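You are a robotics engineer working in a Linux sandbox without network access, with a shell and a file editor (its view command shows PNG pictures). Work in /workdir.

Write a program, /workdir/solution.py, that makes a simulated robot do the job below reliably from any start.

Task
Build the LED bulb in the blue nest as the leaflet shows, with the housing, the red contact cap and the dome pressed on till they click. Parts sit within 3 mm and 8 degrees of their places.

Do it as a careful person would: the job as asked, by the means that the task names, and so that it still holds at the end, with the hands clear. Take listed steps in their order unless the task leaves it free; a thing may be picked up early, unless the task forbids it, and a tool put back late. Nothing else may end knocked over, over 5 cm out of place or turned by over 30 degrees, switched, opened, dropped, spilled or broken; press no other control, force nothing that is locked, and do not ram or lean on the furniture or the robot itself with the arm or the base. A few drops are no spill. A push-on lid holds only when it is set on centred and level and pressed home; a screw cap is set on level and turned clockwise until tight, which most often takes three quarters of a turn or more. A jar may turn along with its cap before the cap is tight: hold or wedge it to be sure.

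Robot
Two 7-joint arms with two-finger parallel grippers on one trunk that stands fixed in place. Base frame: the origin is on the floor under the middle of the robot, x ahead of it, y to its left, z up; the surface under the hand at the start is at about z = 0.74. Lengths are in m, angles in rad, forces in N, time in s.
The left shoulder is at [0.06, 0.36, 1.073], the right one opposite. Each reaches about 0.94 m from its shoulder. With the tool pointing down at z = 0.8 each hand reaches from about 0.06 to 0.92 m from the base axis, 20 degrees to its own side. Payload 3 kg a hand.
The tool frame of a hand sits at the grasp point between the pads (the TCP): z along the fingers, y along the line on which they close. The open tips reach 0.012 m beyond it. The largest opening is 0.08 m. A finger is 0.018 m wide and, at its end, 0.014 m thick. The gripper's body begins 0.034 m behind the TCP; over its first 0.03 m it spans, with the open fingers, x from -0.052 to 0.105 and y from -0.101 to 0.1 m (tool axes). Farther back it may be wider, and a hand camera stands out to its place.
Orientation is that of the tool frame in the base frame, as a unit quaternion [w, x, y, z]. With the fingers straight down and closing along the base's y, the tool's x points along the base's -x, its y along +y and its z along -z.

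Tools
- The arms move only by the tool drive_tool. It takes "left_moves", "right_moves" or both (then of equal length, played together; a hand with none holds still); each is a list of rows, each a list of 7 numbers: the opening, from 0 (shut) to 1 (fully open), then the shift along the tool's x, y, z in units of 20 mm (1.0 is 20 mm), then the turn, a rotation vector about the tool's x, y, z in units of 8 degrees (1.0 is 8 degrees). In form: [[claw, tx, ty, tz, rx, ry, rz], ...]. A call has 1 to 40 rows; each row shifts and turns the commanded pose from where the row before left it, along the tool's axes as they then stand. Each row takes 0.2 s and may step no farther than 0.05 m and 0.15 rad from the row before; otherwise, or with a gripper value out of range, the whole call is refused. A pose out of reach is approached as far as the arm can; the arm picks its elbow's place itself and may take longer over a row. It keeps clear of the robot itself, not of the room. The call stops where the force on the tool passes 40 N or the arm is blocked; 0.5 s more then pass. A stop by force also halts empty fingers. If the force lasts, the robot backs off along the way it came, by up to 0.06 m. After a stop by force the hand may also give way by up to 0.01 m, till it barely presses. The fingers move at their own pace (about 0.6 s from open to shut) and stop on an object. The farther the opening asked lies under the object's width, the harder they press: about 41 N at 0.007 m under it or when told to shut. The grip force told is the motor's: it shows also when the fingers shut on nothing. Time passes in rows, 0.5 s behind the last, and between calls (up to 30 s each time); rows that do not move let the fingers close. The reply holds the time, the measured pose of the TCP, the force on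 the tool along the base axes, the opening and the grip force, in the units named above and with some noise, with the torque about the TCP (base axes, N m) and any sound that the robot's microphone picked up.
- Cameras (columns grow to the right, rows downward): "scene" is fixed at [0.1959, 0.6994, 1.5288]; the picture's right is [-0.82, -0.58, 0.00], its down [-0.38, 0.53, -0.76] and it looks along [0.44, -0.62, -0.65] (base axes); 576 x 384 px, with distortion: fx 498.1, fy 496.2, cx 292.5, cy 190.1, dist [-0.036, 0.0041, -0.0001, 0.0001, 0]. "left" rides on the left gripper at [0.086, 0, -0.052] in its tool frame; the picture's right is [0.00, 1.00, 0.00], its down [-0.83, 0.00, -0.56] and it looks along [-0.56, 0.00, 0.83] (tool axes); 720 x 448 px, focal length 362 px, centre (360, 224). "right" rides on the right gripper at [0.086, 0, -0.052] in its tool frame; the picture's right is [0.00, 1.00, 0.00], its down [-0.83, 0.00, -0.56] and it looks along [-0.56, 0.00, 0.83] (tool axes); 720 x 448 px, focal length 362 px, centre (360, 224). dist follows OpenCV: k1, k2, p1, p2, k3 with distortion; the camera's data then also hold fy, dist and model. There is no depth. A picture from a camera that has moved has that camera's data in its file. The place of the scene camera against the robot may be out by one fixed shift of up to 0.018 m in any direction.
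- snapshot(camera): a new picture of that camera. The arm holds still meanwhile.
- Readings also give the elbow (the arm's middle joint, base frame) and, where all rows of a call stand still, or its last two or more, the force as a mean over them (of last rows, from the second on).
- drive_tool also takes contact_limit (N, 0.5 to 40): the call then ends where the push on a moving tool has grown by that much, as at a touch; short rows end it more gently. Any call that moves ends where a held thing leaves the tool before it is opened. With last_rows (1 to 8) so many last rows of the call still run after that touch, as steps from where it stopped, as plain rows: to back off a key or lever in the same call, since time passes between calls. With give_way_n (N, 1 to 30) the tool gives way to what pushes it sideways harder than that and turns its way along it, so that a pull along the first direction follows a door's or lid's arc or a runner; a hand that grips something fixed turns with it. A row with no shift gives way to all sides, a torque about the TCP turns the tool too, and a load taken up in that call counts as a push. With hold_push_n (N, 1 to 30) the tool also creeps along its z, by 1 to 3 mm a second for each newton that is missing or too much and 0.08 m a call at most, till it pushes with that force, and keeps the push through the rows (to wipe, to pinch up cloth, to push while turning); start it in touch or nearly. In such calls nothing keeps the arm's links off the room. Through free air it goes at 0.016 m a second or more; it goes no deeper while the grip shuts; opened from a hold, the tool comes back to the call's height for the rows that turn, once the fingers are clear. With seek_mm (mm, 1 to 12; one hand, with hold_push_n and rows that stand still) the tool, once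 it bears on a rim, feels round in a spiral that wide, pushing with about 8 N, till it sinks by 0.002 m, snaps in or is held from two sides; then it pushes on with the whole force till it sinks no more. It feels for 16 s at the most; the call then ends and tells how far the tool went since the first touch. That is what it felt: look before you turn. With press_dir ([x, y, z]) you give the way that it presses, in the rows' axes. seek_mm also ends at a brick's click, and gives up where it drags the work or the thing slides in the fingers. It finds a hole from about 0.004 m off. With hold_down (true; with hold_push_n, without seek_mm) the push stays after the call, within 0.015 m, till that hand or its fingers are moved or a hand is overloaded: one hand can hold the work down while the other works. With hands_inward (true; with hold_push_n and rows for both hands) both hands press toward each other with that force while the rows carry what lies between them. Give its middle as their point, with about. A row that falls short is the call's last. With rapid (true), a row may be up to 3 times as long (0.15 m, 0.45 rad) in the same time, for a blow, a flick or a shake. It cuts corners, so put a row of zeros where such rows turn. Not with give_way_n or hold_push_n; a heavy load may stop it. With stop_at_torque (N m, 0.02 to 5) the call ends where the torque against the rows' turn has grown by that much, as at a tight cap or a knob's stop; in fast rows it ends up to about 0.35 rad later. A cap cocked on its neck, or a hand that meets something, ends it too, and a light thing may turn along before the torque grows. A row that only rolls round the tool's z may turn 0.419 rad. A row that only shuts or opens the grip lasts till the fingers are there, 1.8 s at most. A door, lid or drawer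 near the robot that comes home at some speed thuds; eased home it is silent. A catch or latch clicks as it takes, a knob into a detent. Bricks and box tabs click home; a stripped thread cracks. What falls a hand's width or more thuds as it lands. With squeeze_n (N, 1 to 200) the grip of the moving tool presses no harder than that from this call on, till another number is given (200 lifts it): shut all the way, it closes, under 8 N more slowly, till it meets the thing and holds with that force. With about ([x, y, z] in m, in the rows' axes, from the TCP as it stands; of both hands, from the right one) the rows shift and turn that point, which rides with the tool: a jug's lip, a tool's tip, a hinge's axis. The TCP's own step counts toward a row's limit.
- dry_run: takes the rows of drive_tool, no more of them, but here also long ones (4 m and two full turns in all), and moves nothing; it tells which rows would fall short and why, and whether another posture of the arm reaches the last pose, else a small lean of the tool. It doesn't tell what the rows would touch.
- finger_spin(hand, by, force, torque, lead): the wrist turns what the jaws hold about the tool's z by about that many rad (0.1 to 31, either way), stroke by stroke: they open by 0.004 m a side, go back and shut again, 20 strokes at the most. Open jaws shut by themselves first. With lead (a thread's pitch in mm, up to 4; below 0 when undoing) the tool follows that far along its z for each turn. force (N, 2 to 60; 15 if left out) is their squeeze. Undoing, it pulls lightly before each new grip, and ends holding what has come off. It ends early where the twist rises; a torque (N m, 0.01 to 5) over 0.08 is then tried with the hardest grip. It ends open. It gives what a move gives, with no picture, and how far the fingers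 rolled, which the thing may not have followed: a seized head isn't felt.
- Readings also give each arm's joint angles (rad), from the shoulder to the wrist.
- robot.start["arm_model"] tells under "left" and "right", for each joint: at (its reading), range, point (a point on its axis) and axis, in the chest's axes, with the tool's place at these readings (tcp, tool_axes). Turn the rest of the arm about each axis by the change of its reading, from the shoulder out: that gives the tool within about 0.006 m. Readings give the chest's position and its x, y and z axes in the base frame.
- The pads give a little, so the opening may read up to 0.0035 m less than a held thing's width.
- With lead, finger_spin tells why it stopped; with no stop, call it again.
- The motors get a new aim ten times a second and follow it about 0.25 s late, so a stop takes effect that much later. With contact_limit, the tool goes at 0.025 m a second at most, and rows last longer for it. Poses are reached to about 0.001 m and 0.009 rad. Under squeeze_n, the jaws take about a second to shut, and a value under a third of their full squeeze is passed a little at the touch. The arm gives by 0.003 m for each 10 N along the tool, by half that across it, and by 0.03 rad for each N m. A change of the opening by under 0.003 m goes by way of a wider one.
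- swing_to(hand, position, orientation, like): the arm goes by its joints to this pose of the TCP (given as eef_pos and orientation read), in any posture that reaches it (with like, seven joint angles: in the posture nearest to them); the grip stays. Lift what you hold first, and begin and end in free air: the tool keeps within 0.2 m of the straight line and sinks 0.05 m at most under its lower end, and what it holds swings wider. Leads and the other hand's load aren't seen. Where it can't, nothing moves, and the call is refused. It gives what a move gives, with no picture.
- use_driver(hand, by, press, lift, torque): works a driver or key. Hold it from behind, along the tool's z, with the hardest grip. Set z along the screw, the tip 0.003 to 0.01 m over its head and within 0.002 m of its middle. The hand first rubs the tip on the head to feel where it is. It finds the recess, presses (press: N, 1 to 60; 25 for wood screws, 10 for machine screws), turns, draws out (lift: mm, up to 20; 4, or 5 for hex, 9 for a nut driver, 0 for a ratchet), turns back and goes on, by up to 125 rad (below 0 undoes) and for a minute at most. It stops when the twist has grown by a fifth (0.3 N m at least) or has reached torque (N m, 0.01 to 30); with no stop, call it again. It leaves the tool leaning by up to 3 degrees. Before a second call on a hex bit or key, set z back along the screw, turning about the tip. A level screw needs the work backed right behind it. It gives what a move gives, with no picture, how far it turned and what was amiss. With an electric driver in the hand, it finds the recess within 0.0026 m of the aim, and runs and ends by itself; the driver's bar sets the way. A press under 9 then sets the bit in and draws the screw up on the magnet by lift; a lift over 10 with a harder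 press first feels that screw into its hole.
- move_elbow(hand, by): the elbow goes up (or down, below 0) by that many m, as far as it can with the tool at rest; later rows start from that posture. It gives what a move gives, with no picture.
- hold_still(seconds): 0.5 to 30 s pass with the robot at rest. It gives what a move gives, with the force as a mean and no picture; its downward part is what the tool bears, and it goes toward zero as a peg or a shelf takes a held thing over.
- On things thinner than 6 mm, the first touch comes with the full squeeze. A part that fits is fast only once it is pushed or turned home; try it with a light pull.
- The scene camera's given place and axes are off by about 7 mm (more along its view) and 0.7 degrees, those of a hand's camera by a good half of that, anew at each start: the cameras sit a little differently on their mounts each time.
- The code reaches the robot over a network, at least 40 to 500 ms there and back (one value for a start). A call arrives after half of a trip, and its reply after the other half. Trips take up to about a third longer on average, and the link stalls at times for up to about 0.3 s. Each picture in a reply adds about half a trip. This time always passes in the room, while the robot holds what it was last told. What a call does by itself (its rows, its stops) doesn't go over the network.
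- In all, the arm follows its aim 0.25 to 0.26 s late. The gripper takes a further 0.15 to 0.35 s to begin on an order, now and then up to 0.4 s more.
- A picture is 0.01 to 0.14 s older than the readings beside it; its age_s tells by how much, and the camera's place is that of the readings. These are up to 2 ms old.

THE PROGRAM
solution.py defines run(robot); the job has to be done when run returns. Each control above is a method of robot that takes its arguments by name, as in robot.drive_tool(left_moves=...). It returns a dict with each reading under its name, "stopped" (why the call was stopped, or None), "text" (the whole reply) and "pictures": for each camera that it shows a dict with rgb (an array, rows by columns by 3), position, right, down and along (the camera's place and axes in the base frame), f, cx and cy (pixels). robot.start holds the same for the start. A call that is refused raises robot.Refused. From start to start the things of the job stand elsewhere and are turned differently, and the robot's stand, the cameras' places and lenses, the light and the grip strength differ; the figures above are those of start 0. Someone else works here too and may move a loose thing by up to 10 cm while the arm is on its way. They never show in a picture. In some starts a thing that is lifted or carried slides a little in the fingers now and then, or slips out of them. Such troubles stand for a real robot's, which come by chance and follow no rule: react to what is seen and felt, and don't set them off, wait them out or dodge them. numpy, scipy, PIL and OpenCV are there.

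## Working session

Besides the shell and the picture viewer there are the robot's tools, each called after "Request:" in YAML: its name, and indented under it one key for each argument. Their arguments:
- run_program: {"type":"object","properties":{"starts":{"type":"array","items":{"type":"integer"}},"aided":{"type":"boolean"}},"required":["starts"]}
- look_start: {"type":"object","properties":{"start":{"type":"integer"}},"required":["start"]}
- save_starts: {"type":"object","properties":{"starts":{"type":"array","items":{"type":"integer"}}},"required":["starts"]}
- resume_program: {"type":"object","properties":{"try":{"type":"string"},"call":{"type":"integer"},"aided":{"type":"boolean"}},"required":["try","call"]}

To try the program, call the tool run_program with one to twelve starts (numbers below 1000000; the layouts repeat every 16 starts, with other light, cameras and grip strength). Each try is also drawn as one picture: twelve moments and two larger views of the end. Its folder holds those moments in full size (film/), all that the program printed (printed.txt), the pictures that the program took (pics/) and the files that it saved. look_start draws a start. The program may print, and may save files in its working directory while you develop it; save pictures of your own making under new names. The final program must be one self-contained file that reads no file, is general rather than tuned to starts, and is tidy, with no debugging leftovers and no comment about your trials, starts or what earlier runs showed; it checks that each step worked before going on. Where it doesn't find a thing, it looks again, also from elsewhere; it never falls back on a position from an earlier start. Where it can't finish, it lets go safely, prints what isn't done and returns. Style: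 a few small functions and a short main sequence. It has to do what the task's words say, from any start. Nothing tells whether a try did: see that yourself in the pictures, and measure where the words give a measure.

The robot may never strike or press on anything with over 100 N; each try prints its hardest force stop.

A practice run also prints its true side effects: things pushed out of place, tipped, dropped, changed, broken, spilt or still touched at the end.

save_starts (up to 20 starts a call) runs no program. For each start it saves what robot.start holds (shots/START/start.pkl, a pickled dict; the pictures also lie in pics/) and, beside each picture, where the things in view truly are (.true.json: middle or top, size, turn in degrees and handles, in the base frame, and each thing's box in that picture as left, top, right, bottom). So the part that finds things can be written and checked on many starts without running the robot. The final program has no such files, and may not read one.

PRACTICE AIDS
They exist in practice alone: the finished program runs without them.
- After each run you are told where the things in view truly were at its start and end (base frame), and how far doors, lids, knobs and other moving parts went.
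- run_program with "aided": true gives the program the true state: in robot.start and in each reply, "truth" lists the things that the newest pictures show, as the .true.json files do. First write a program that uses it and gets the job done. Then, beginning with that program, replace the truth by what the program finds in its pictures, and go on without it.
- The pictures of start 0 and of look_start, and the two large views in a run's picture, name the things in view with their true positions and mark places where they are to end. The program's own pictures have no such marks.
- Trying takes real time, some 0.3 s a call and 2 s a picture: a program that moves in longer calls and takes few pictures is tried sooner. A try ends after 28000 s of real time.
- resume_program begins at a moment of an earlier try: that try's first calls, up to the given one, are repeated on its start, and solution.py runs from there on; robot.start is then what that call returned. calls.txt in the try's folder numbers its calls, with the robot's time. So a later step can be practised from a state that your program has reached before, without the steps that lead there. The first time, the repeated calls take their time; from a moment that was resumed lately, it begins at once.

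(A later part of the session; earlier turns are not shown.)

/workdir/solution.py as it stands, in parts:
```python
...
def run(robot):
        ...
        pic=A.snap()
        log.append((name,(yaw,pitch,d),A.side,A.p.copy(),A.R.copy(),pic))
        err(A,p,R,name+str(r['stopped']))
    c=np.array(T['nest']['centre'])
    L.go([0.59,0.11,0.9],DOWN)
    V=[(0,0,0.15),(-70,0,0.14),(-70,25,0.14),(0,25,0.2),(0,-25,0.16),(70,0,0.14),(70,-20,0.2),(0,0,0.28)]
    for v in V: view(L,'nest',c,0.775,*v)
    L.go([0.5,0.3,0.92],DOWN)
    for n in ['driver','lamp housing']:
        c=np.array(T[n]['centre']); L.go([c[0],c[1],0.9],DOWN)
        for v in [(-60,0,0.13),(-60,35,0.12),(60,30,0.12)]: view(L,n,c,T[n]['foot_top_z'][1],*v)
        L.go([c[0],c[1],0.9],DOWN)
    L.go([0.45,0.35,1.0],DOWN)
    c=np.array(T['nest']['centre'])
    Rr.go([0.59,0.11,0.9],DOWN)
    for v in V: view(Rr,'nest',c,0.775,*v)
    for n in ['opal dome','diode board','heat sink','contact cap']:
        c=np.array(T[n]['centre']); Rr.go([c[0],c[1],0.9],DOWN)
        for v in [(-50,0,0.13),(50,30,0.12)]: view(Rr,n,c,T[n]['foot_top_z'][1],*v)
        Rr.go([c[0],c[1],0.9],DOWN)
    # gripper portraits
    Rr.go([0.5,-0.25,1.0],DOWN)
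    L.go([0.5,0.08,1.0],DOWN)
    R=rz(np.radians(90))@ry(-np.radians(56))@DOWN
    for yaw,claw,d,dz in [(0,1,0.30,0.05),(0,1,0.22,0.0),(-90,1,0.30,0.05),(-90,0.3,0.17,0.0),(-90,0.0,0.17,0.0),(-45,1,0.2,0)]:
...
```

View /workdir/tmp/a.png

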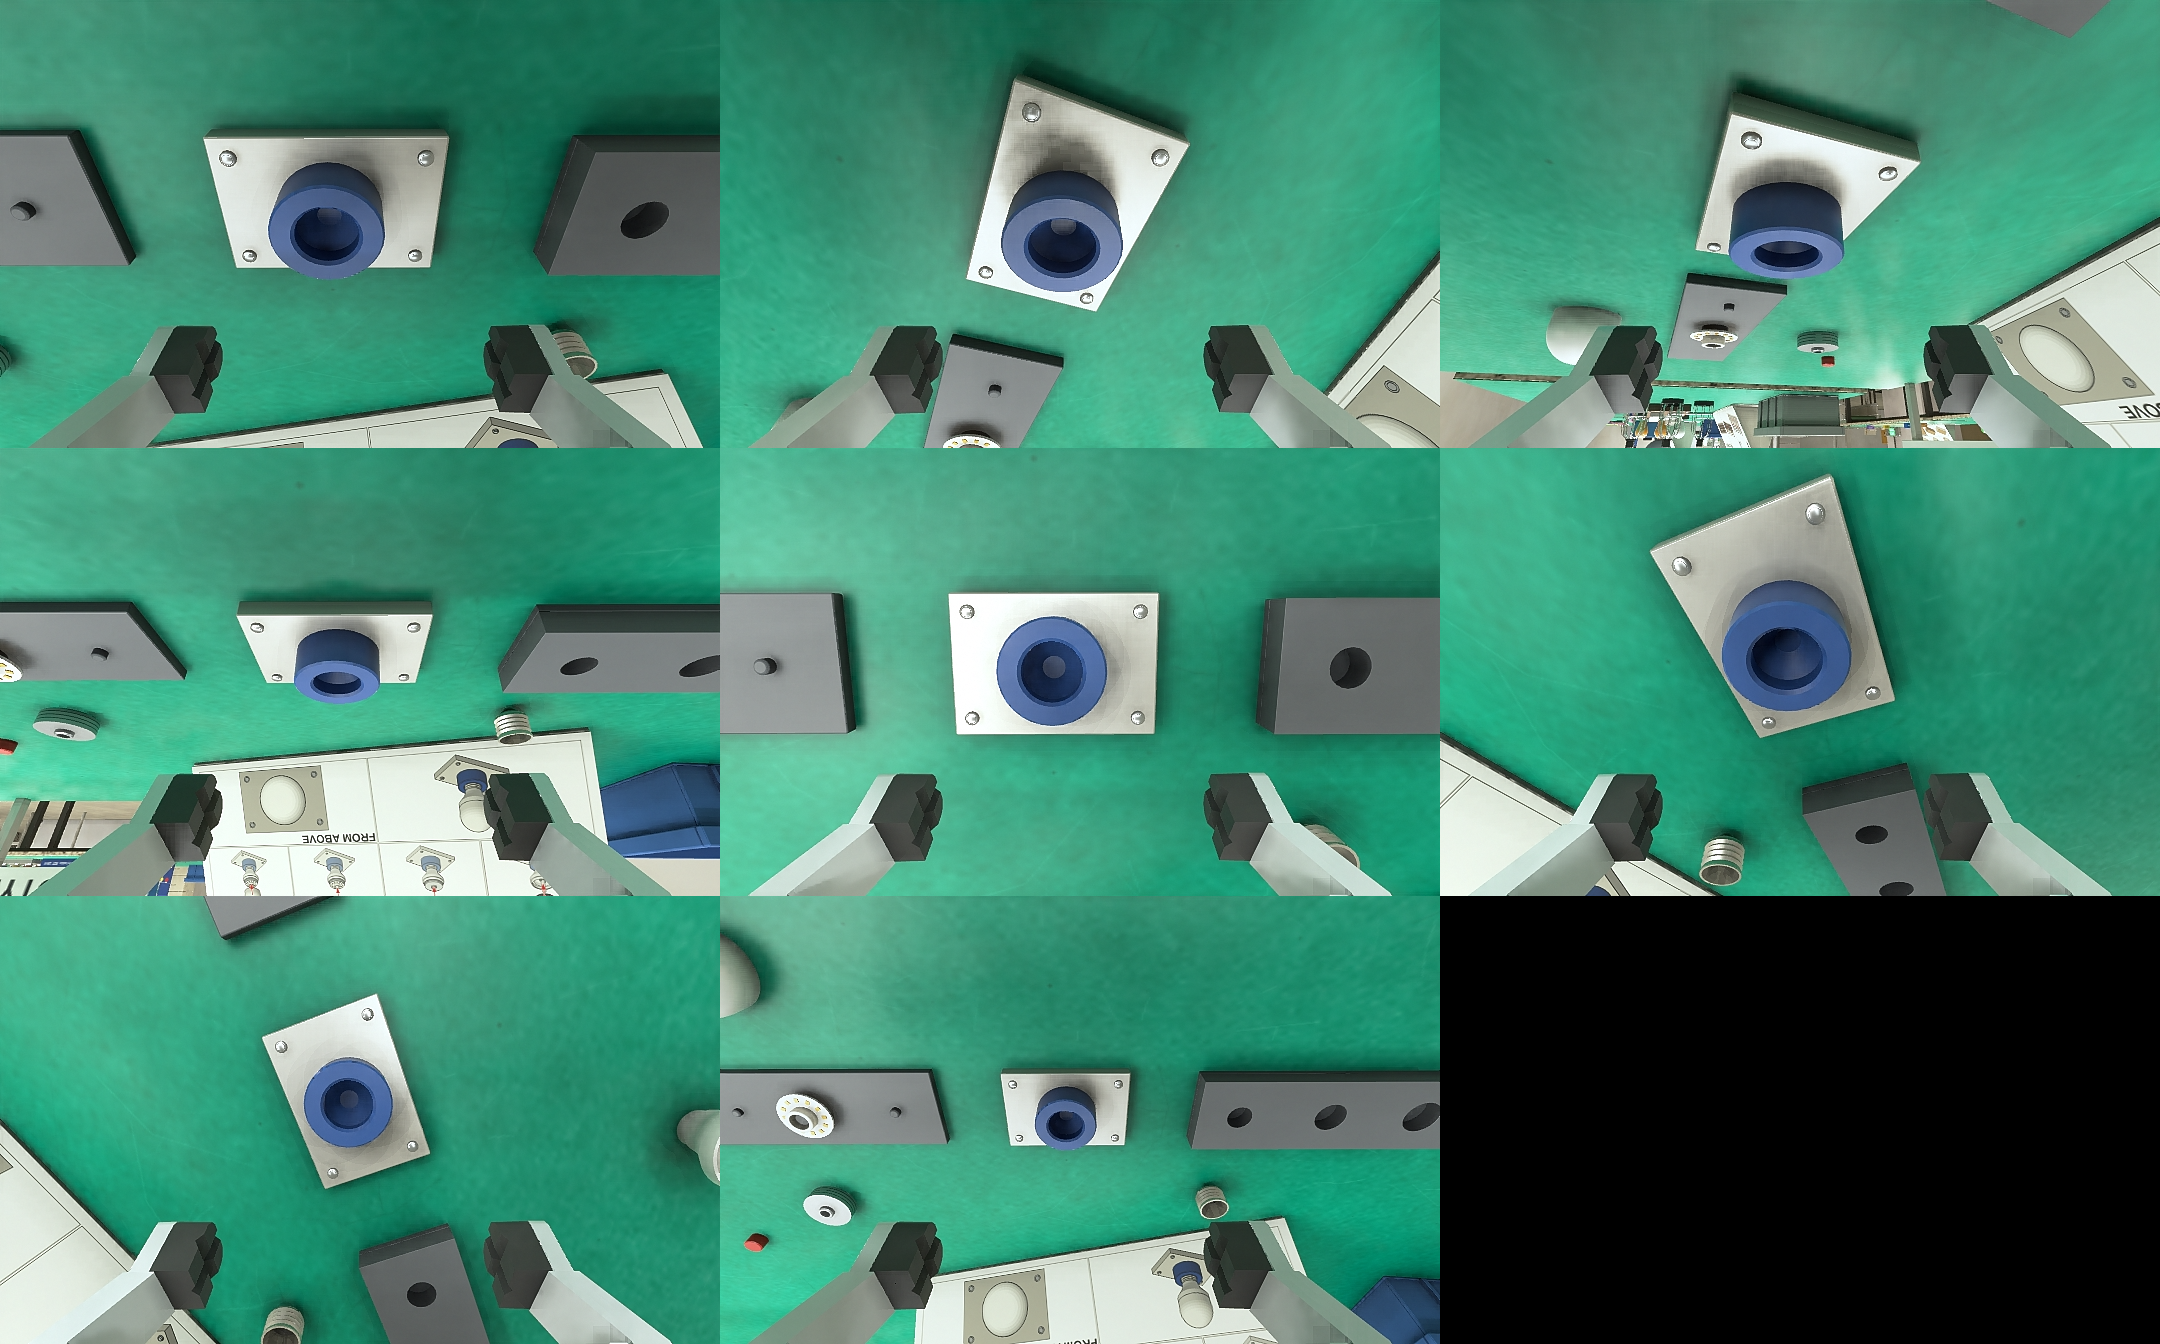

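```bash
cd /workdir; cat > dev/meas.py <<'EOF'
"""dev: bundle adjustment with free dimensions"""
import pickle,cv2,numpy as np,sys
from scipy.spatial.transform import Rotation as Rot
from scipy.optimize import least_squares
np.set_printoptions(precision=2,suppress=True,linewidth=200)
def rv(v): return Rot.from_rotvec(v).as_matrix()
a=np.radians(34.2)
M0=np.array([[0,1,0],[-np.cos(a),0,-np.sin(a)],[-np.sin(a),0,np.cos(a)]]).T
P0=np.array([.0864,0,-.0526])
def campose(v,m,src):
    pic=v['pic']
    if src=='cam':
        C=np.array([pic['right'],pic['down'],pic['along']]).T; u,_,w=np.linalg.svd(C); C=u@w; o=pic['position']
    elif src=='tcp':
        C=v['R']@M0; o=v['p']+v['R']@P0
    else:
        C=np.array([pic['right'],pic['down'],pic['along']]).T; u,_,w=np.linalg.svd(C); C=u@w; o=v['p']+C@M0.T@P0
    return o+C@m[:3]*1e-3, C@rv(np.radians(m[3:6])), pic['f']*(1+m[6]/100)
def proj(P,cam):
    o,C,f=cam; q=(P-o)@C
    return q[:,:2]/q[:,2:]*f+np.array([359.5,223.5])
def raster(prof):
    g=np.zeros((800,400),np.uint8); cv2.fillPoly(g,[np.round(np.array(prof)*10).astype(np.int32)],1)
    return cv2.erode(g,np.ones((3,3),np.uint8),borderValue=1)>0
def contour(prof,use,eye):
    """eye in local mm. returns (i,t,phi), points, tangents"""
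    prof=np.array(prof,float); out=[]
    re=np.hypot(*eye[:2]); pe=np.arctan2(eye[1],eye[0])
    for i,(r,z) in enumerate(prof[:-1]):
        if use[i] and r>0:
            n=int(max(16,r*4))
            for ph in np.arange(n)*2*np.pi/n: out.append((i,0,ph,0))
        d=prof[i+1]-prof[i]; L=np.hypot(*d); nr,nz=d[1]/L,-d[0]/L
        if nr>0.05 and L>1.4:
            c=(nr*r+nz*(z-eye[2]))/(nr*re)
            if abs(c)<1:
                n=int(max(1,L/1.5))
                for t in (np.arange(n)+.5)/n:
                    for s in (1,-1): out.append((i,t,pe+s*np.arccos(c),1))
    k=np.array(out); P=pts(prof,k); i=k[:,0].astype(int); d=prof[i+1]-prof[i]; ph=k[:,2]
    T=np.where(k[:,3:]==0,np.c_[-np.sin(ph),np.cos(ph),0*ph],np.c_[d[:,0]*np.cos(ph),d[:,0]*np.sin(ph),d[:,1]])
    T/=np.linalg.norm(T,axis=1)[:,None]
    g=raster(prof); u=eye-P; u/=np.linalg.norm(u,axis=1)[:,None]
    Q=P[:,None]+u[:,None]*np.arange(.6,70,.4)[None,:,None]
    r=np.round(np.hypot(Q[...,0],Q[...,1])*10).astype(int); z=np.round(Q[...,2]*10).astype(int)
    hid=(g[np.clip(z,0,799),np.clip(r,0,399)]&(z>0)).any(1)
    return k[~hid],P[~hid],T[~hid]
def pts(prof,k):
    prof=np.array(prof,float); i=k[:,0].astype(int); t=k[:,1:2]
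    rz=prof[i]*(1-t)+prof[i+1]*t
    return np.c_[rz[:,0]*np.cos(k[:,2]),rz[:,0]*np.sin(k[:,2]),rz[:,1]]
def edges(im,uv,tv,reach):
    n=np.c_[-tv[:,1],tv[:,0]]; s=np.arange(-reach-1,reach+1.01,.25)
    prof=0
    for a in (-1,0,1):
        xy=(uv[:,None]+a*tv[:,None]+s[None,:,None]*n[:,None]).astype(np.float32)
        prof=prof+cv2.remap(im,xy[...,0],xy[...,1],cv2.INTER_CUBIC)/3
    g=np.linalg.norm(prof[:,4:]-prof[:,:-4],axis=2); s=s[2:-2]
    pk=(g[:,1:-1]>=g[:,:-2])&(g[:,1:-1]>g[:,2:])
    sc=pk*np.sqrt(g[:,1:-1])*np.exp(-.5*(s[1:-1]/reach*1.5)**2)
    j=sc.argmax(1)+1; r=np.arange(len(j))
    off=s[j]+.25*.5*(g[r,j-1]-g[r,j+1])/np.minimum(g[r,j-1]-2*g[r,j]+g[r,j+1],-1e-6)
    w=np.clip(g[r,j]/25,0,1)*(sc.max(1)>0)*(uv[:,0]>5)*(uv[:,0]<714)*(uv[:,1]>5)*(uv[:,1]<442)
    return uv+np.clip(off,-reach,reach)[:,None]*n,n,w
def load(*fs):
    V=[]
    for f in fs:
        for name,k,side,p,R,pic in pickle.load(open(f,'rb')):
            V.append(dict(name=name,k=k,side=side,p=p,R=R,pic=pic,im=cv2.GaussianBlur(pic['rgb'].astype(np.float32),(0,0),.6)))
    return V
def plate(x):
    hx,hy,h,yaw=x; out=[];T=[]
    for t in np.linspace(-.9,.9,30):
        for s in (1,-1):
            out+= [(s*hx,t*hy,h),(t*hx,s*hy,h)]; T+=[(0,1,0),(1,0,0)]
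    R=rv([0,0,np.radians(yaw)])
    return np.array(out)@R.T,np.array(T,float)@R.T
def draw(v,uv,c,half=110,z=4):
    x0,y0=int(np.clip(c[0]-half,0,720-2*half)),int(np.clip(c[1]-half,0,448-2*half))
    t=cv2.resize(v['pic']['rgb'][y0:y0+2*half,x0:x0+2*half,::-1],None,fx=z,fy=z,interpolation=cv2.INTER_CUBIC).copy()
    for p in uv: cv2.circle(t,(int(((p[0]-x0+.5)*z-.5)*16),int(((p[1]-y0+.5)*z-.5)*16)),14,(255,0,255),-1,cv2.LINE_AA,4)
    return t[::-1,::-1]
EOF
cat > dev/ba.py <<'EOF'
from meas import *
V=[v for v in load('runs/005_start2/close.pkl','runs/004_start2/close.pkl') if v['name']=='nest']
def nestprof(d):
    R,H,c,r,c2,z0=d
    return [(0,z0),(R,z0),(R,H-c),(R-c,H),(r+c2,H),(r,H-c2),(r,H-10),(5,H-18),(0,H-18)],[0,1,1,1,1,1,0,0,0]
def solve(side,src,fix_f=True,show=False):
    W=[v for v in V if v['side']==side]
    # init through blue centroids
    def cen(v):
        im=v['im']; m=((im[...,2]>1.3*im[...,1])&(im[...,2]>1.5*im[...,0])).astype(np.uint8)
        n,l,st,c=cv2.connectedComponentsWithStats(cv2.morphologyEx(m,cv2.MORPH_CLOSE,np.ones((5,5))))
        g=proj(np.array([[.59,.11,.76]]),campose(v,np.zeros(7),src))[0]
        d=np.linalg.norm(c-g,axis=1)+1e4*(st[:,4]<500); d[0]=1e9; j=d.argmin()
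        return st[j,:2]+st[j,2:4]/2
    cs=[cen(v) for v in W]
    s=least_squares(lambda x:np.r_[np.concatenate([proj(np.array([[x[6],x[7],x[8]]])*1e-3,campose(v,np.r_[x[:6],0],src))[0]-c for v,c in zip(W,cs)]),x[:3]/4,x[3:6]/.4],np.r_[np.zeros(6),590,110,760])
    x=np.r_[s.x[:6],0,s.x[6:8],740,23,30,.8,13.5,1.5,10,32,45,10,0]
    x0=x.copy()
    for reach in (8,8,6,4,3,2,2,1.5,1.5,1.5):
        obs=[]
        for v in W:
            cam=campose(v,x[:7],src); b=x[7:10]
            prof,use=nestprof(x[10:16])
            k,P,T=contour(prof,use,cam[0]*1e3-b)
            P2,T2=plate(x[16:20]); P=np.r_[P,P2]; T=np.r_[T,T2]
            uv=proj((P+b)*1e-3,cam); tv=proj((P+b+T*.1)*1e-3,cam)-uv; tv/=np.linalg.norm(tv,axis=1)[:,None]
            obs.append((v,k,uv,*edges(v['im'],uv,tv,reach)))
        def res(x,split=False):
            o=[]
            for v,k,uv,q,n,w in obs:
                P=np.r_[pts(nestprof(x[10:16])[0],k),plate(x[16:20])[0]]
                o.append(w*((proj((P+x[7:10])*1e-3,campose(v,x[:7],src))-q)*n).sum(1))
            if split: return o
            return np.r_[np.concatenate(o),x[6]*(100 if fix_f else .01),(x[15]-x[18])*100,(x[18]-10)*100,(x[10:]-x0[10:])*.3]
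        s=least_squares(res,x,loss='cauchy',f_scale=reach/4); x=s.x
    print(side,src,'mount',x[:7],'pos',x[7:10],'dims',x[10:],'cost',round(s.cost,1),'med',np.array([np.median(abs(o[o!=0])) for o in res(x,True)]))
    if show:
        cv2.imwrite('tmp/a.png',np.hstack([draw(o[0],o[2],o[2].mean(0),110,3) for o in obs[:5:2]]))
    return x
out={}
for side in ('left','right'):
    for src in ('cam','tcp','mix'): out[side,src]=solve(side,src,show=src=='cam' and side=='left')
    solve(side,'cam',False);solve(side,'mix',False)
pickle.dump(out,open('tmp/cal2.pkl','wb'))
EOF
time python3 dev/ba.py
```

```text
left cam mount [ 1.54  1.06 -7.17 -0.02  0.21 -0.03  0.  ] pos [590.09 100.   740.45] dims [23.99 31.13  0.95 13.47  1.52 10.   34.58 49.71 10.    0.22] cost 162.0 med [0.12 0.18 0.23 0.17 0.27 0.15 0.11 0.19 0.23 0.42 0.13]
left tcp mount [ 2.03  0.68 -6.12 -0.1   0.08  0.05  0.  ] pos [590.08  99.88 740.21] dims [23.91 31.01  0.95 14.92 -0.01 10.   34.43 49.54 10.    0.11] cost 162.3 med [0.23 0.29 0.24 0.15 0.18 0.32 0.1  0.24 0.17 0.11 0.16]
left mix mount [ 1.76  0.71 -6.25 -0.13  0.17  0.15  0.  ] pos [590.05  99.72 740.26] dims [23.93 31.04  0.93 14.93 -0.01 10.   34.46 49.59 10.    0.01] cost 173.9 med [0.26 0.25 0.16 0.12 0.21 0.42 0.13 0.14 0.15 0.13 0.39]
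left cam mount [ 1.54  1.1  -7.17 -0.    0.21 -0.03  0.55] pos [590.1  100.05 740.48] dims [23.87 31.05  0.94 14.91 -0.01 10.   34.39 49.44 10.    0.23] cost 161.1 med [0.13 0.17 0.24 0.18 0.28 0.12 0.1  0.18 0.24 0.43 0.12]
left mix mount [ 1.74  0.7  -6.24 -0.13  0.17  0.15  0.49] pos [590.05  99.77 740.28] dims [23.81 30.96  0.93 14.86 -0.01 10.   34.29 49.35 10.    0.02] cost 172.6 med [0.24 0.25 0.16 0.12 0.21 0.42 0.12 0.14 0.15 0.14 0.38]
right cam mount [ 1.07  2.25  0.25  0.06 -0.3   0.32 -0.  ] pos [590.03  99.29 740.78] dims [24.16 30.1  -0.05 13.45  0.08 10.   34.8  50.01 10.   -0.29] cost 179.8 med [0.22 0.2  0.26 0.49 0.22 0.22 0.44 0.36]
right tcp mount [ 1.4   1.42  2.21 -0.03 -0.47  0.16  0.  ] pos [590.05  99.8  739.96] dims [23.96 29.89 -0.06 13.36  0.08 10.   34.52 49.67 10.   -0.09] cost 140.9 med [0.25 0.16 0.23 0.26 0.26 0.2  0.15 0.2 ]
right mix mount [ 0.89  1.45  1.39 -0.02 -0.28  0.13 -0.  ] pos [589.97  99.6  739.95] dims [24.09 29.99 -0.05 13.44  0.07 10.   34.65 49.92 10.   -0.05] cost 147.1 med [0.25 0.15 0.21 0.19 0.17 0.23 0.29 0.25]
right cam mount [ 0.91  2.14  0.81  0.05 -0.25  0.32 -1.32] pos [589.98  99.18 740.69] dims [24.4  30.2  -0.04 13.57  0.08 10.   35.17 50.47 10.   -0.33] cost 177.1 med [0.24 0.21 0.27 0.48 0.2  0.28 0.37 0.31]
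right mix mount [ 0.87  1.44  1.41 -0.02 -0.27  0.15 -0.31] pos [589.96  99.57 739.93] dims [24.16 30.03 -0.05 13.48  0.07 10.   34.75 50.06 10.   -0.07] cost 145.5 med [0.25 0.15 0.21 0.19 0.17 0.22 0.28 0.24]
real	3m46.101s
user	4m5.088s
sys	0m1.487s
```

View /workdir/tmp/a.png

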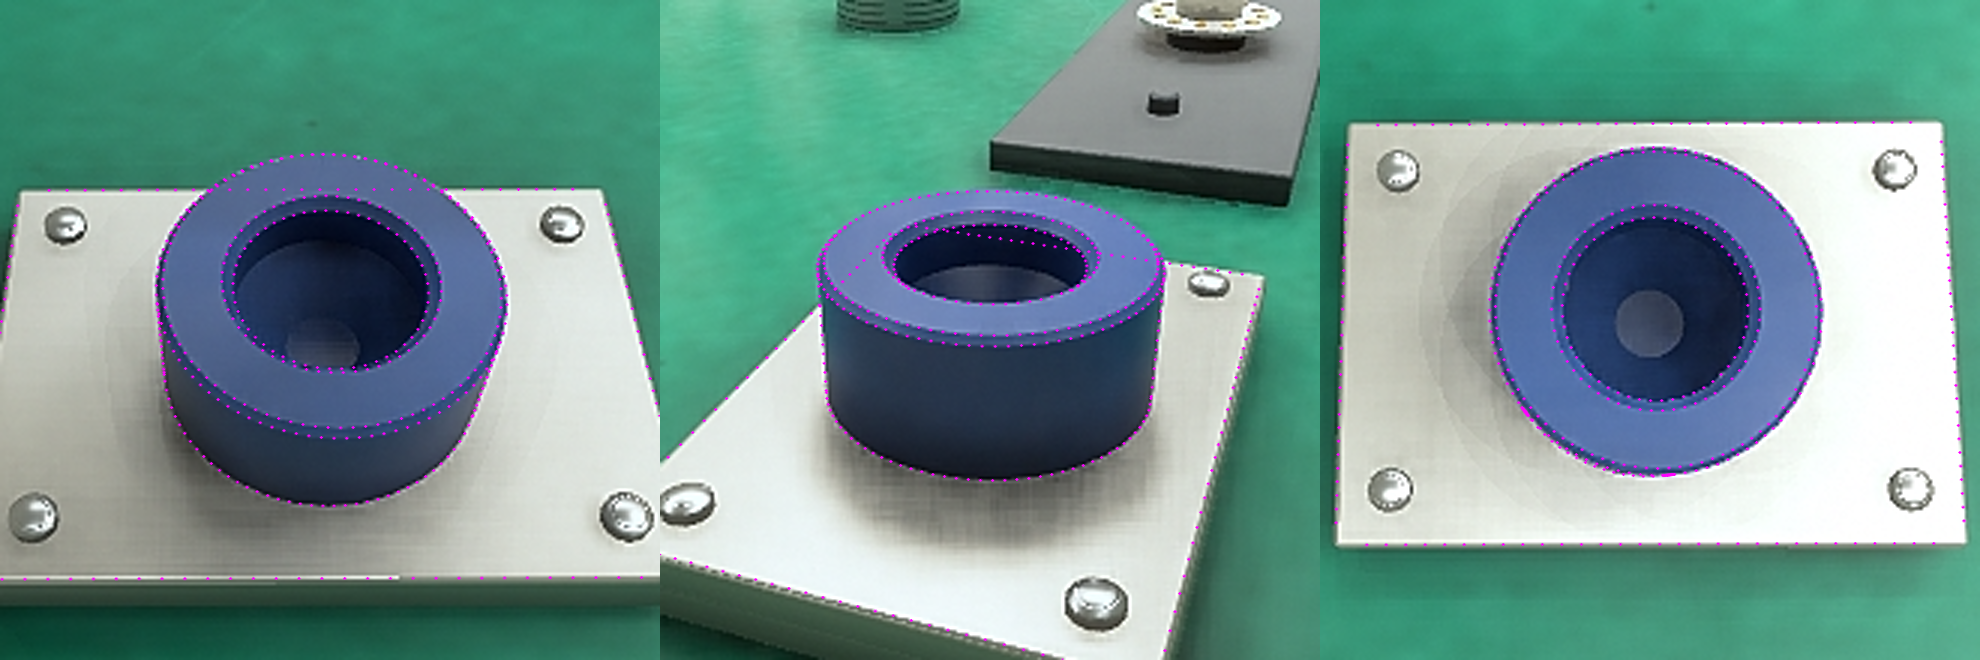

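```bash
cd /workdir; cat >> dev/meas.py <<'EOF'
def gn(res,x,scale,it=3,eps=1e-3):
    x=np.array(x,float)
    for _ in range(it):
        r=res(x); J=np.array([(res(x+eps*e)-r)/eps for e in np.eye(len(x))]).T
        w=1/(1+(r/scale)**2)
        x=x-np.linalg.solve(J.T@(J*w[:,None])+1e-6*np.eye(len(x)),J.T@(w*r))
    return x
EOF
cat > dev/ba2.py <<'EOF'
from meas import *
V=[v for v in load('runs/005_start2/close.pkl','runs/004_start2/close.pkl') if v['name']=='nest']
cal=pickle.load(open('tmp/cal2.pkl','rb'))
prof,use=[(0,10),(24,10),(24,30),(23,31),(15,31),(13.5,29.5),(13.5,21),(5,13),(0,13)],[0,1,1,1,1,1,0,0,0]
b=np.array([590,100,740.])
for v in V:
    x0=cal[v['side'],'tcp']; cam=campose(v,x0[:7],'tcp'); x=np.zeros(6)
    k,P,T=contour(prof,use,cam[0]*1e3-b); P2,T2=plate([34.6,49.6,10,0]); P=np.r_[P,P2]; T=np.r_[T,T2]
    W=lambda x,P:((P-[0,0,20])@rv(np.radians(x[3:])).T+[0,0,20]+b+x[:3])*1e-3
    for reach in (3,2,1.5,1.5,1.5):
        uv=proj(W(x,P),cam); tv=proj(W(x,P+T*.1),cam)-uv; tv/=np.linalg.norm(tv,axis=1)[:,None]
        q,n,w=edges(v['im'],uv,tv,reach)
        res=lambda x:w*((proj(W(x,P),cam)-q)*n).sum(1)
        x=gn(res,x,.4)
    v['c']=(W(x,np.array([[0,0,20.]]))[0]-cam[0])@cam[1]
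    print(v['side'],v['k'],x,np.median(abs(res(x))))
for side in ('left','right'):
  W=[v for v in V if v['side']==side]
  for src in ('cam','tcp','mix'):
    def res(x):
        o=[]
        for v in W:
            cam=campose(v,np.r_[x[:6],0],src); o.append(((cam[0]+cam[1]@v['c'])*1e3-x[6:])@cam[1])
        return np.r_[np.concatenate(o),x[3:6]*.1]
    s=least_squares(res,np.r_[np.zeros(6),b]); r=s.fun[:-3].reshape(-1,3)
    print(side,src,s.x,r.std(0))
EOF
time python3 dev/ba2.py
```

```text
left (0, 0, 0.15) [ 0.24 -0.26  0.03  0.04 -0.02  0.19] 0.11010261741081252
left (-70, 0, 0.14) [ 0.19 -0.42 -0.46 -0.09 -0.04  0.17] 0.13573114518414306
left (-70, 25, 0.14) [ 0.42 -0.77 -0.06 -0.34  0.07  0.09] 0.13762787972273735
left (0, 25, 0.2) [ 0.28 -0.14  0.22 -0.08 -0.11 -0.03] 0.10349500676735607
left (0, -25, 0.16) [ 0.13 -0.23 -0.6  -0.09 -0.38  0.16] 0.09511601200932486
left (70, 0, 0.14) [-0.    0.24 -0.08  0.01 -0.05  0.12] 0.10346684127075555
left (70, -20, 0.2) [ 0.21 -0.   -0.39  0.07 -0.16  0.16] 0.12798531155585147
left (0, 0, 0.28) [-0.04 -0.05 -0.14 -0.09  0.23  0.08] 0.16890749093686153
right (0, 0, 0.15) [ 0.14 -0.12  0.11  0.    0.01 -0.19] 0.12246181769427153
right (-70, 0, 0.14) [ 0.18 -0.55 -0.47 -0.23 -0.06 -0.28] 0.12894409438702056
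right (-70, 25, 0.14) [ 0.08 -0.31 -0.16 -0.13 -0.08 -0.12] 0.12001529504197848
right (0, 25, 0.2) [ 0.04 -0.37 -0.14 -0.2   0.   -0.15] 0.13173975463032023
right (0, -25, 0.16) [ 0.08 -0.37 -0.36 -0.3  -0.3   0.01] 0.11449408493049842
right (70, 0, 0.14) [ 0.03 -0.28  0.18  0.03 -0.15 -0.18] 0.10235221709495358
right (70, -20, 0.2) [ 0.03 -0.19 -0.18  0.05 -0.4  -0.13] 0.1143828154427855
right (0, 0, 0.28) [ 0.25 -0.22 -0.16 -0.09 -0.1  -0.35] 0.1774011921219618
left 0 [ 0.26 -0.21 -0.12  0.09  0.05  0.11] 0.11665948094051207
left 1 [ 0.33 -0.14  0.13  0.04 -0.06  0.03] 0.0894310265303351
left 2 [ 0.2  -0.17 -0.5   0.04 -0.44  0.2 ] 0.10449468920159216
left cam [  1.56   0.99  -7.05  -0.05   0.21  -0.11 590.1  100.05 760.6 ] [0.11 0.09 0.09]
left tcp [  1.92   0.43  -6.59  -0.19   0.07   1.68 589.75  99.77 760.03] [0.1  0.12 0.14]
left mix [  1.56   0.5   -6.61  -0.16   0.2    1.41 589.74  99.63 760.08] [0.1  0.11 0.12]
right cam [  0.7    1.93   1.66   0.06  -0.18   0.16 589.99  99.35 760.49] [0.19 0.11 0.15]
right tcp [  1.41   1.23   2.28  -0.03  -0.5    0.37 589.99  99.65 759.69] [0.07 0.1  0.18]
right mix [  0.73   1.4    2.16   0.02  -0.25   0.09 589.94  99.5  759.84] [0.09 0.13 0.18]
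real	0m2.804s
user	0m2.249s
sys	0m0.635s
```

```bash
cd /workdir; cat > dev/ba3.py <<'EOF'
from meas import *
A=load('runs/005_start2/close.pkl','runs/004_start2/close.pkl')
cal=pickle.load(open('tmp/cal2.pkl','rb'))
prof,use=[(0,10),(24,10),(24,30),(23,31),(15,31),(13.5,29.5),(13.5,21),(5,13),(0,13)],[0,1,1,1,1,1,0,0,0]
mount={}
for side in ('left','right'):
    V=[v for v in A if v['name']=='nest' and v['side']==side]
    x=np.r_[cal[side,'tcp'][:6],590,100,740,0]
    for reach in (3,2,1.5,1.5):
        obs=[]
        for v in V:
            cam=campose(v,np.r_[x[:6],0],'tcp'); b=x[6:9]
            k,P,T=contour(prof,use,cam[0]*1e3-b); P2,T2=plate([34.6,49.6,10,0]); P=np.r_[P,P2]; T=np.r_[T,T2]
            R=rv([0,0,np.radians(x[9])])
            uv=proj((P@R.T+b)*1e-3,cam); tv=proj(((P+T*.1)@R.T+b)*1e-3,cam)-uv; tv/=np.linalg.norm(tv,axis=1)[:,None]
            obs.append((v,P,*edges(v['im'],uv,tv,reach)))
        res=lambda x:np.concatenate([w*((proj((P@rv([0,0,np.radians(x[9])]).T+x[6:9])*1e-3,campose(v,np.r_[x[:6],0],'tcp'))-q)*n).sum(1) for v,P,q,n,w in obs])
        x=gn(res,x,.6)
    print(side,x); mount[side]=np.r_[x[:6],0]
pickle.dump(mount,open('tmp/mount2.pkl','wb'))
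pos={'screw shell':(688,236,740),'driver':(472,380,740),'heat sink':(703,-139,740),'diode board':(590,-110,755),'lamp housing':(393,193,740),'contact cap':(763,-245,740),'opal dome':(481,-134,740)}
tiles=[]
for n in ['screw shell','driver','lamp housing','opal dome','heat sink','diode board']:
    V=[v for v in A if v['name']==n]; b=np.array(pos[n],float)
    cams=[campose(v,mount[v['side']],'tcp') for v in V]
    el=[np.arctan2(c[0][2]*1e3-b[2]-15,np.hypot(*(c[0][:2]*1e3-b[:2]))) for c in cams]; j=int(np.argmin(el)); cam=cams[j]
    d=cam[0][:2]*1e3-b[:2]; d/=np.linalg.norm(d); e=np.array([-d[1],d[0],0])
    S=9; r,z=np.meshgrid(np.arange(-32*S,32*S)/S,np.arange(72*S,-12*S,-1)/S)
    uv=proj((b+r.reshape(-1,1)*e+z.reshape(-1,1)*[0,0,1])*1e-3,cam).astype(np.float32).reshape(*r.shape,2)
    t=cv2.remap(V[j]['pic']['rgb'][:,:,::-1],uv[...,0],uv[...,1],cv2.INTER_CUBIC)
    for a in range(-30,31,5):
        for c in range(0,71,5): cv2.circle(t,((a+32)*S,(72-c)*S),2 if a%10==0 and c%10==0 else 1,(255,0,255),-1)
    print(n,np.degrees(el[j])); tiles.append(t)
cv2.imwrite('tmp/a.png',np.vstack([np.hstack(tiles[:3]),np.hstack(tiles[3:])]))
EOF
time python3 dev/ba3.py
```

```text
left [  2.03   0.59  -6.52  -0.13   0.08   0.07 590.04  99.88 740.21   0.11]
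right [  1.39   1.47   2.2    0.    -0.46   0.2  590.05  99.8  739.94  -0.13]
screw shell 25.821051672851343
driver 33.63403684897432
lamp housing 26.557091802488987
opal dome 29.39013586774425
heat sink 24.222520402483216
diode board 21.53266870412321
real	0m6.468s
user	0m4.804s
sys	0m0.879s
```

View /workdir/tmp/a.png

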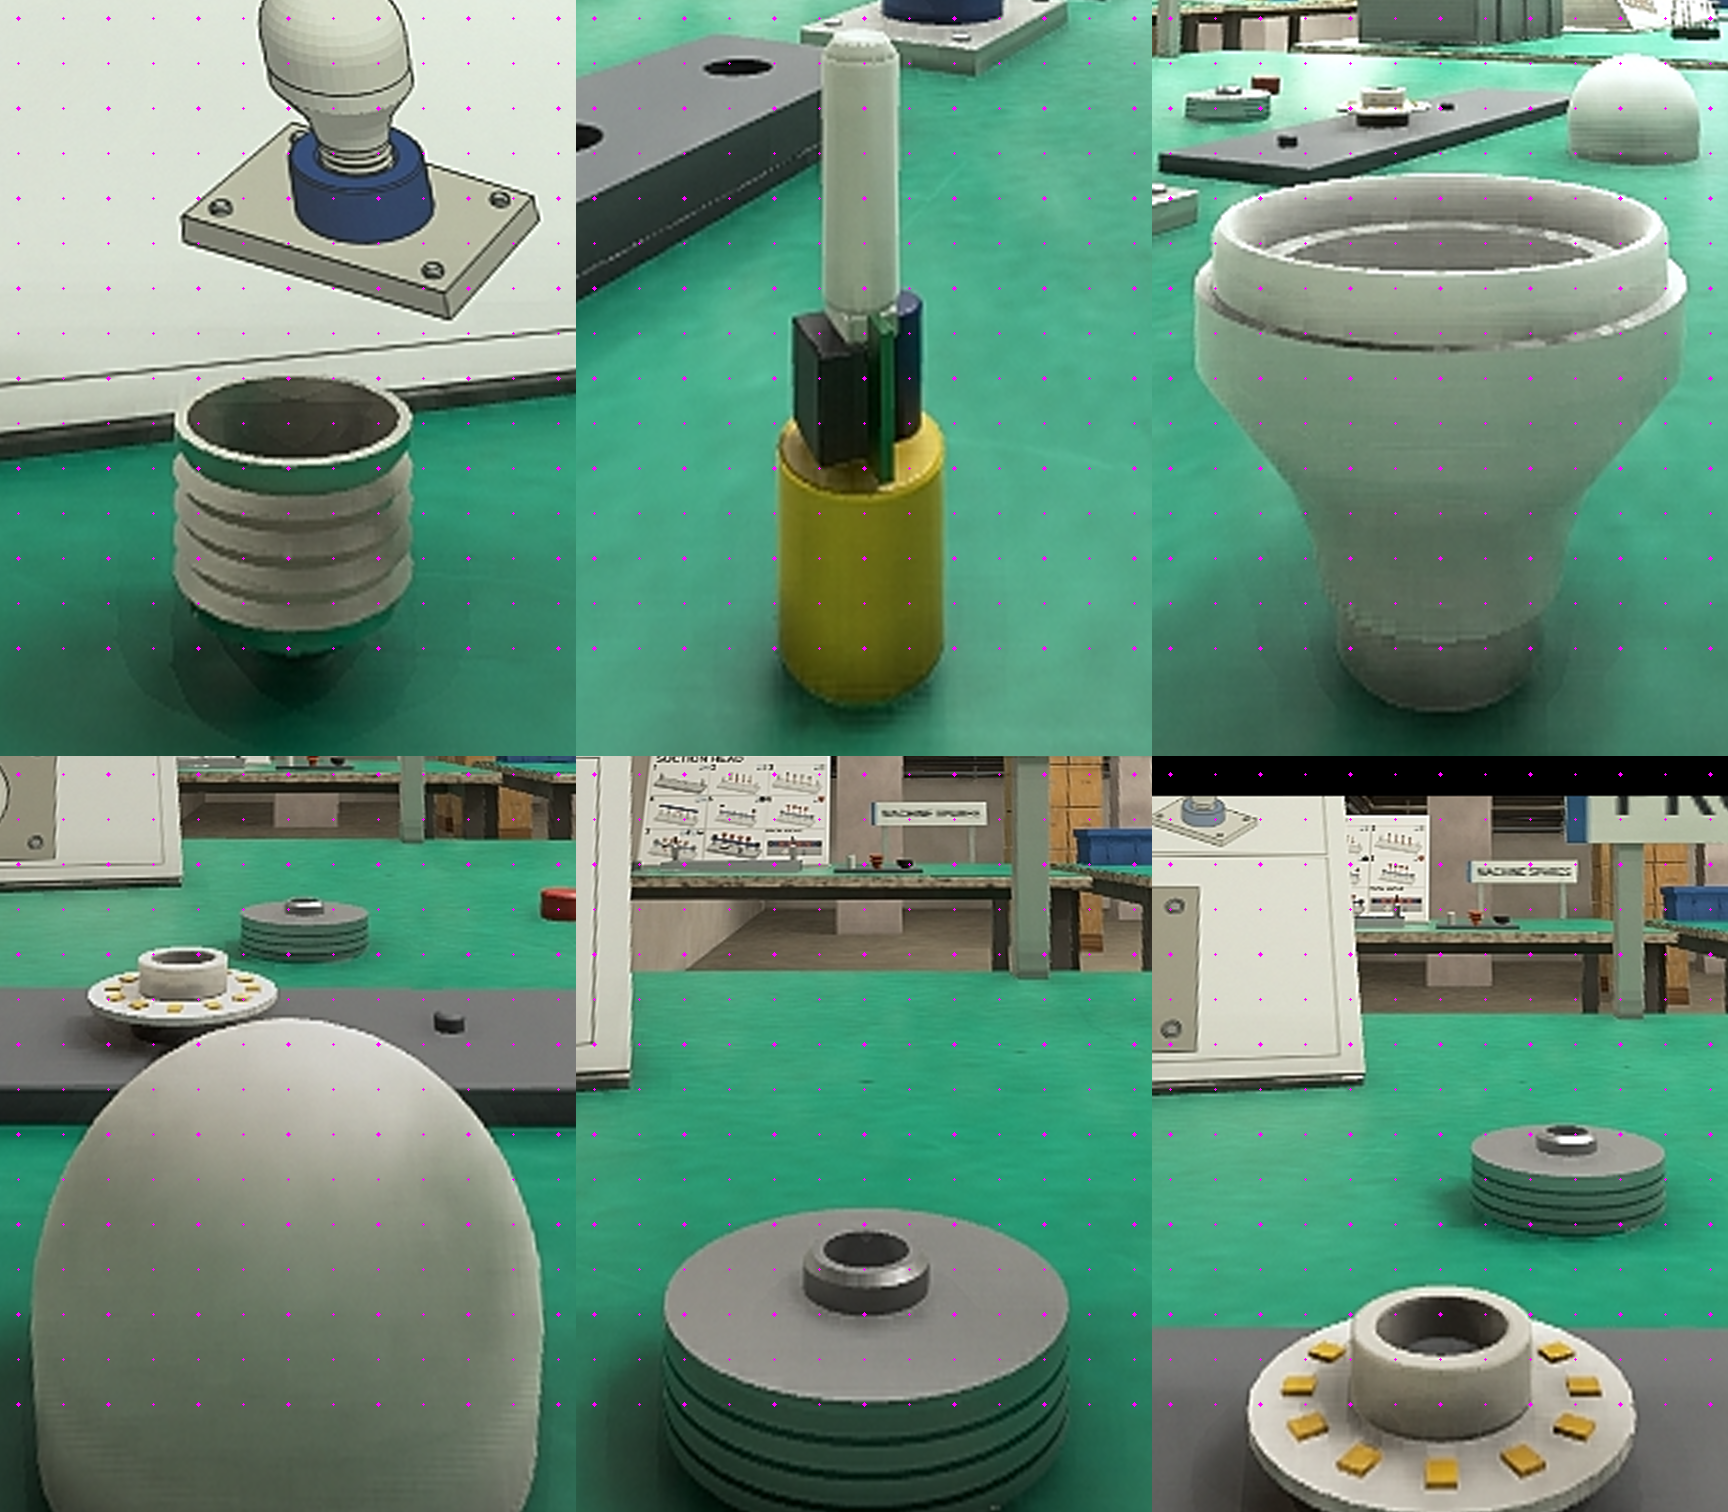

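```bash
cd /workdir; cat > dev/ba4.py <<'EOF'
from meas import *
A=load('runs/005_start2/close.pkl','runs/004_start2/close.pkl')
mount=pickle.load(open('tmp/mount2.pkl','rb'))
pos={'screw shell':(688,236,740),'driver':(472,380,740),'heat sink':(703,-139,740),'diode board':(590,-110,755),'lamp housing':(393,193,740),'contact cap':(763,-245,740),'opal dome':(481,-134,740)}
S={
'screw shell':[(0,0,0),(4.5,0,0),(5,2,1),(11,5.5,1),(13,8,1),(13,22.5,0),(13,25.6,1),(11.5,25.6,1),(11.5,9,0),(0,9,0)],
'driver':[(0,0,0),(8,0,1),(9,1,0),(9,21.5,1),(4.1,22,0),(4.1,38,0),(4.1,66.3,1),(2.6,68,1),(0,68,0)],
'lamp housing':[(0,0,0),(10.2,0,1),(11.2,1,0),(11.2,9,0),(13.3,9,1),(14.5,14,0),(17.5,21,0),(22,27.5,0),(26.3,34,0),(26.5,41,1),(24.9,41,0),(24.9,47.6,1),(23.5,47.6,1),(23.5,41,0),(20.5,41,1),(9.5,15,0),(9.5,3,0),(0,3,0)],
'opal dome':[(0,0,0),(26.5,0,1),(27.2,7,0)]+[(27.5*np.cos(a),14+27.5*np.sin(a),0) for a in np.radians(np.arange(0,91,11.25))],
'heat sink':[(4.7,0,0),(22,0,1),(22,13,1),(7,13,1),(7,16,1),(6,17,1),(4.7,17,1),(4.7,0,0)],
'diode board':[(7.5,0,0),(21,0,1),(21,1.6,1),(10,1.6,1),(10,8.8,1),(7.5,8.8,1),(7.5,0,0)],
'contact cap':[(0,0,0),(9,0,1),(9,10,1),(8,11,1),(0,11,0)]}
tiles=[]
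for name,s in S.items():
    s=np.array(s,float); use=s[:,2]>0; p0=s[:,:2].copy()
    V=[v for v in A if v['name']==name]; cams=[campose(v,mount[v['side']],'tcp') for v in V]
    x=np.r_[pos[name],p0.ravel()].astype(float); x0=x.copy()
    for reach in (3,3,2,2,1.5,1.5):
        obs=[]
        for v,cam in zip(V,cams):
            b=x[:3]; k,P,T=contour(x[3:].reshape(-1,2),use,cam[0]*1e3-b)
            uv=proj((P+b)*1e-3,cam); tv=proj((P+T*.1+b)*1e-3,cam)-uv; tv/=np.linalg.norm(tv,axis=1)[:,None]
            obs.append((v,cam,k,uv,*edges(v['im'],uv,tv,reach)))
        res=lambda x:np.r_[np.concatenate([w*((proj((pts(x[3:].reshape(-1,2),k)+x[:3])*1e-3,cam)-q)*n).sum(1) for v,cam,k,uv,q,n,w in obs]),np.tile((x[3:]-x0[3:])*.3,6),np.tile((x[2]-x0[2])*5,50)]
        x=gn(res,x,.7)
    print(name,x[:3],[tuple(np.round(p,1).tolist()) for p in x[3:].reshape(-1,2)],np.median(abs(res(x))))
    j=[i for i,o in enumerate(obs) if o[0]['k'] in (0,1)]
    tiles.append(np.vstack([cv2.resize(draw(obs[i][0],obs[i][3],obs[i][3].mean(0),int(np.ptp(obs[i][3],axis=0).max()*.56),5).copy(),(480,480),interpolation=cv2.INTER_AREA) for i in j]))
cv2.imwrite('tmp/a.png',np.vstack([np.hstack(tiles[:4]),np.hstack(tiles[4:]+[tiles[0]*0])]))
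EOF
time python3 dev/ba4.py
```

```text
screw shell [688.08 235.54 740.  ] [(0.0, 0.0), (4.5, 0.0), (4.8, 2.3), (11.6, 6.6), (13.1, 9.7), (12.9, 22.6), (13.1, 26.0), (11.7, 26.1), (11.5, 9.0), (0.0, 9.0)] 0.12181409680625391
driver [472.36 380.38 740.  ] [(0.0, 0.0), (7.9, 0.2), (9.2, 1.0), (9.2, 22.5), (4.8, 22.0), (4.2, 38.0), (4.2, 66.1), (2.9, 68.1), (0.0, 68.0)] 0.20888828415856053
lamp housing [392.82 193.   740.  ] [(0.0, 0.0), (10.3, -0.0), (11.5, 1.3), (11.5, 9.0), (13.5, 9.1), (14.4, 14.3), (17.0, 20.9), (21.8, 27.6), (26.6, 34.1), (26.5, 42.2), (25.2, 41.1), (24.1, 48.3), (23.2, 48.3), (23.5, 41.0), (20.5, 41.7), (9.5, 15.0), (9.5, 3.0), (0.0, 3.0)] 0.17904631710118238Traceback (most recent call last):
  File "/workdir/dev/ba4.py", line 23, in <module>
    obs.append((v,cam,k,uv,*edges(v['im'],uv,tv,reach)))
                            ~~~~~^^^^^^^^^^^^^^^^^^^^^
  File "/workdir/dev/meas.py", line 57, in edges
    prof=prof+cv2.remap(im,xy[...,0],xy[...,1],cv2.INTER_CUBIC)/3
              ~~~~~~~~~^^^^^^^^^^^^^^^^^^^^^^^^^^^^^^^^^^^^^^^^
cv2.error: OpenCV(4.12.0) /io/opencv/modules/imgproc/src/imgwarp.cpp:1703: error: (-215:Assertion failed) !_map1.empty() in function 'remap'


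real	0m6.244s
user	0m5.374s
sys	0m0.508s
```

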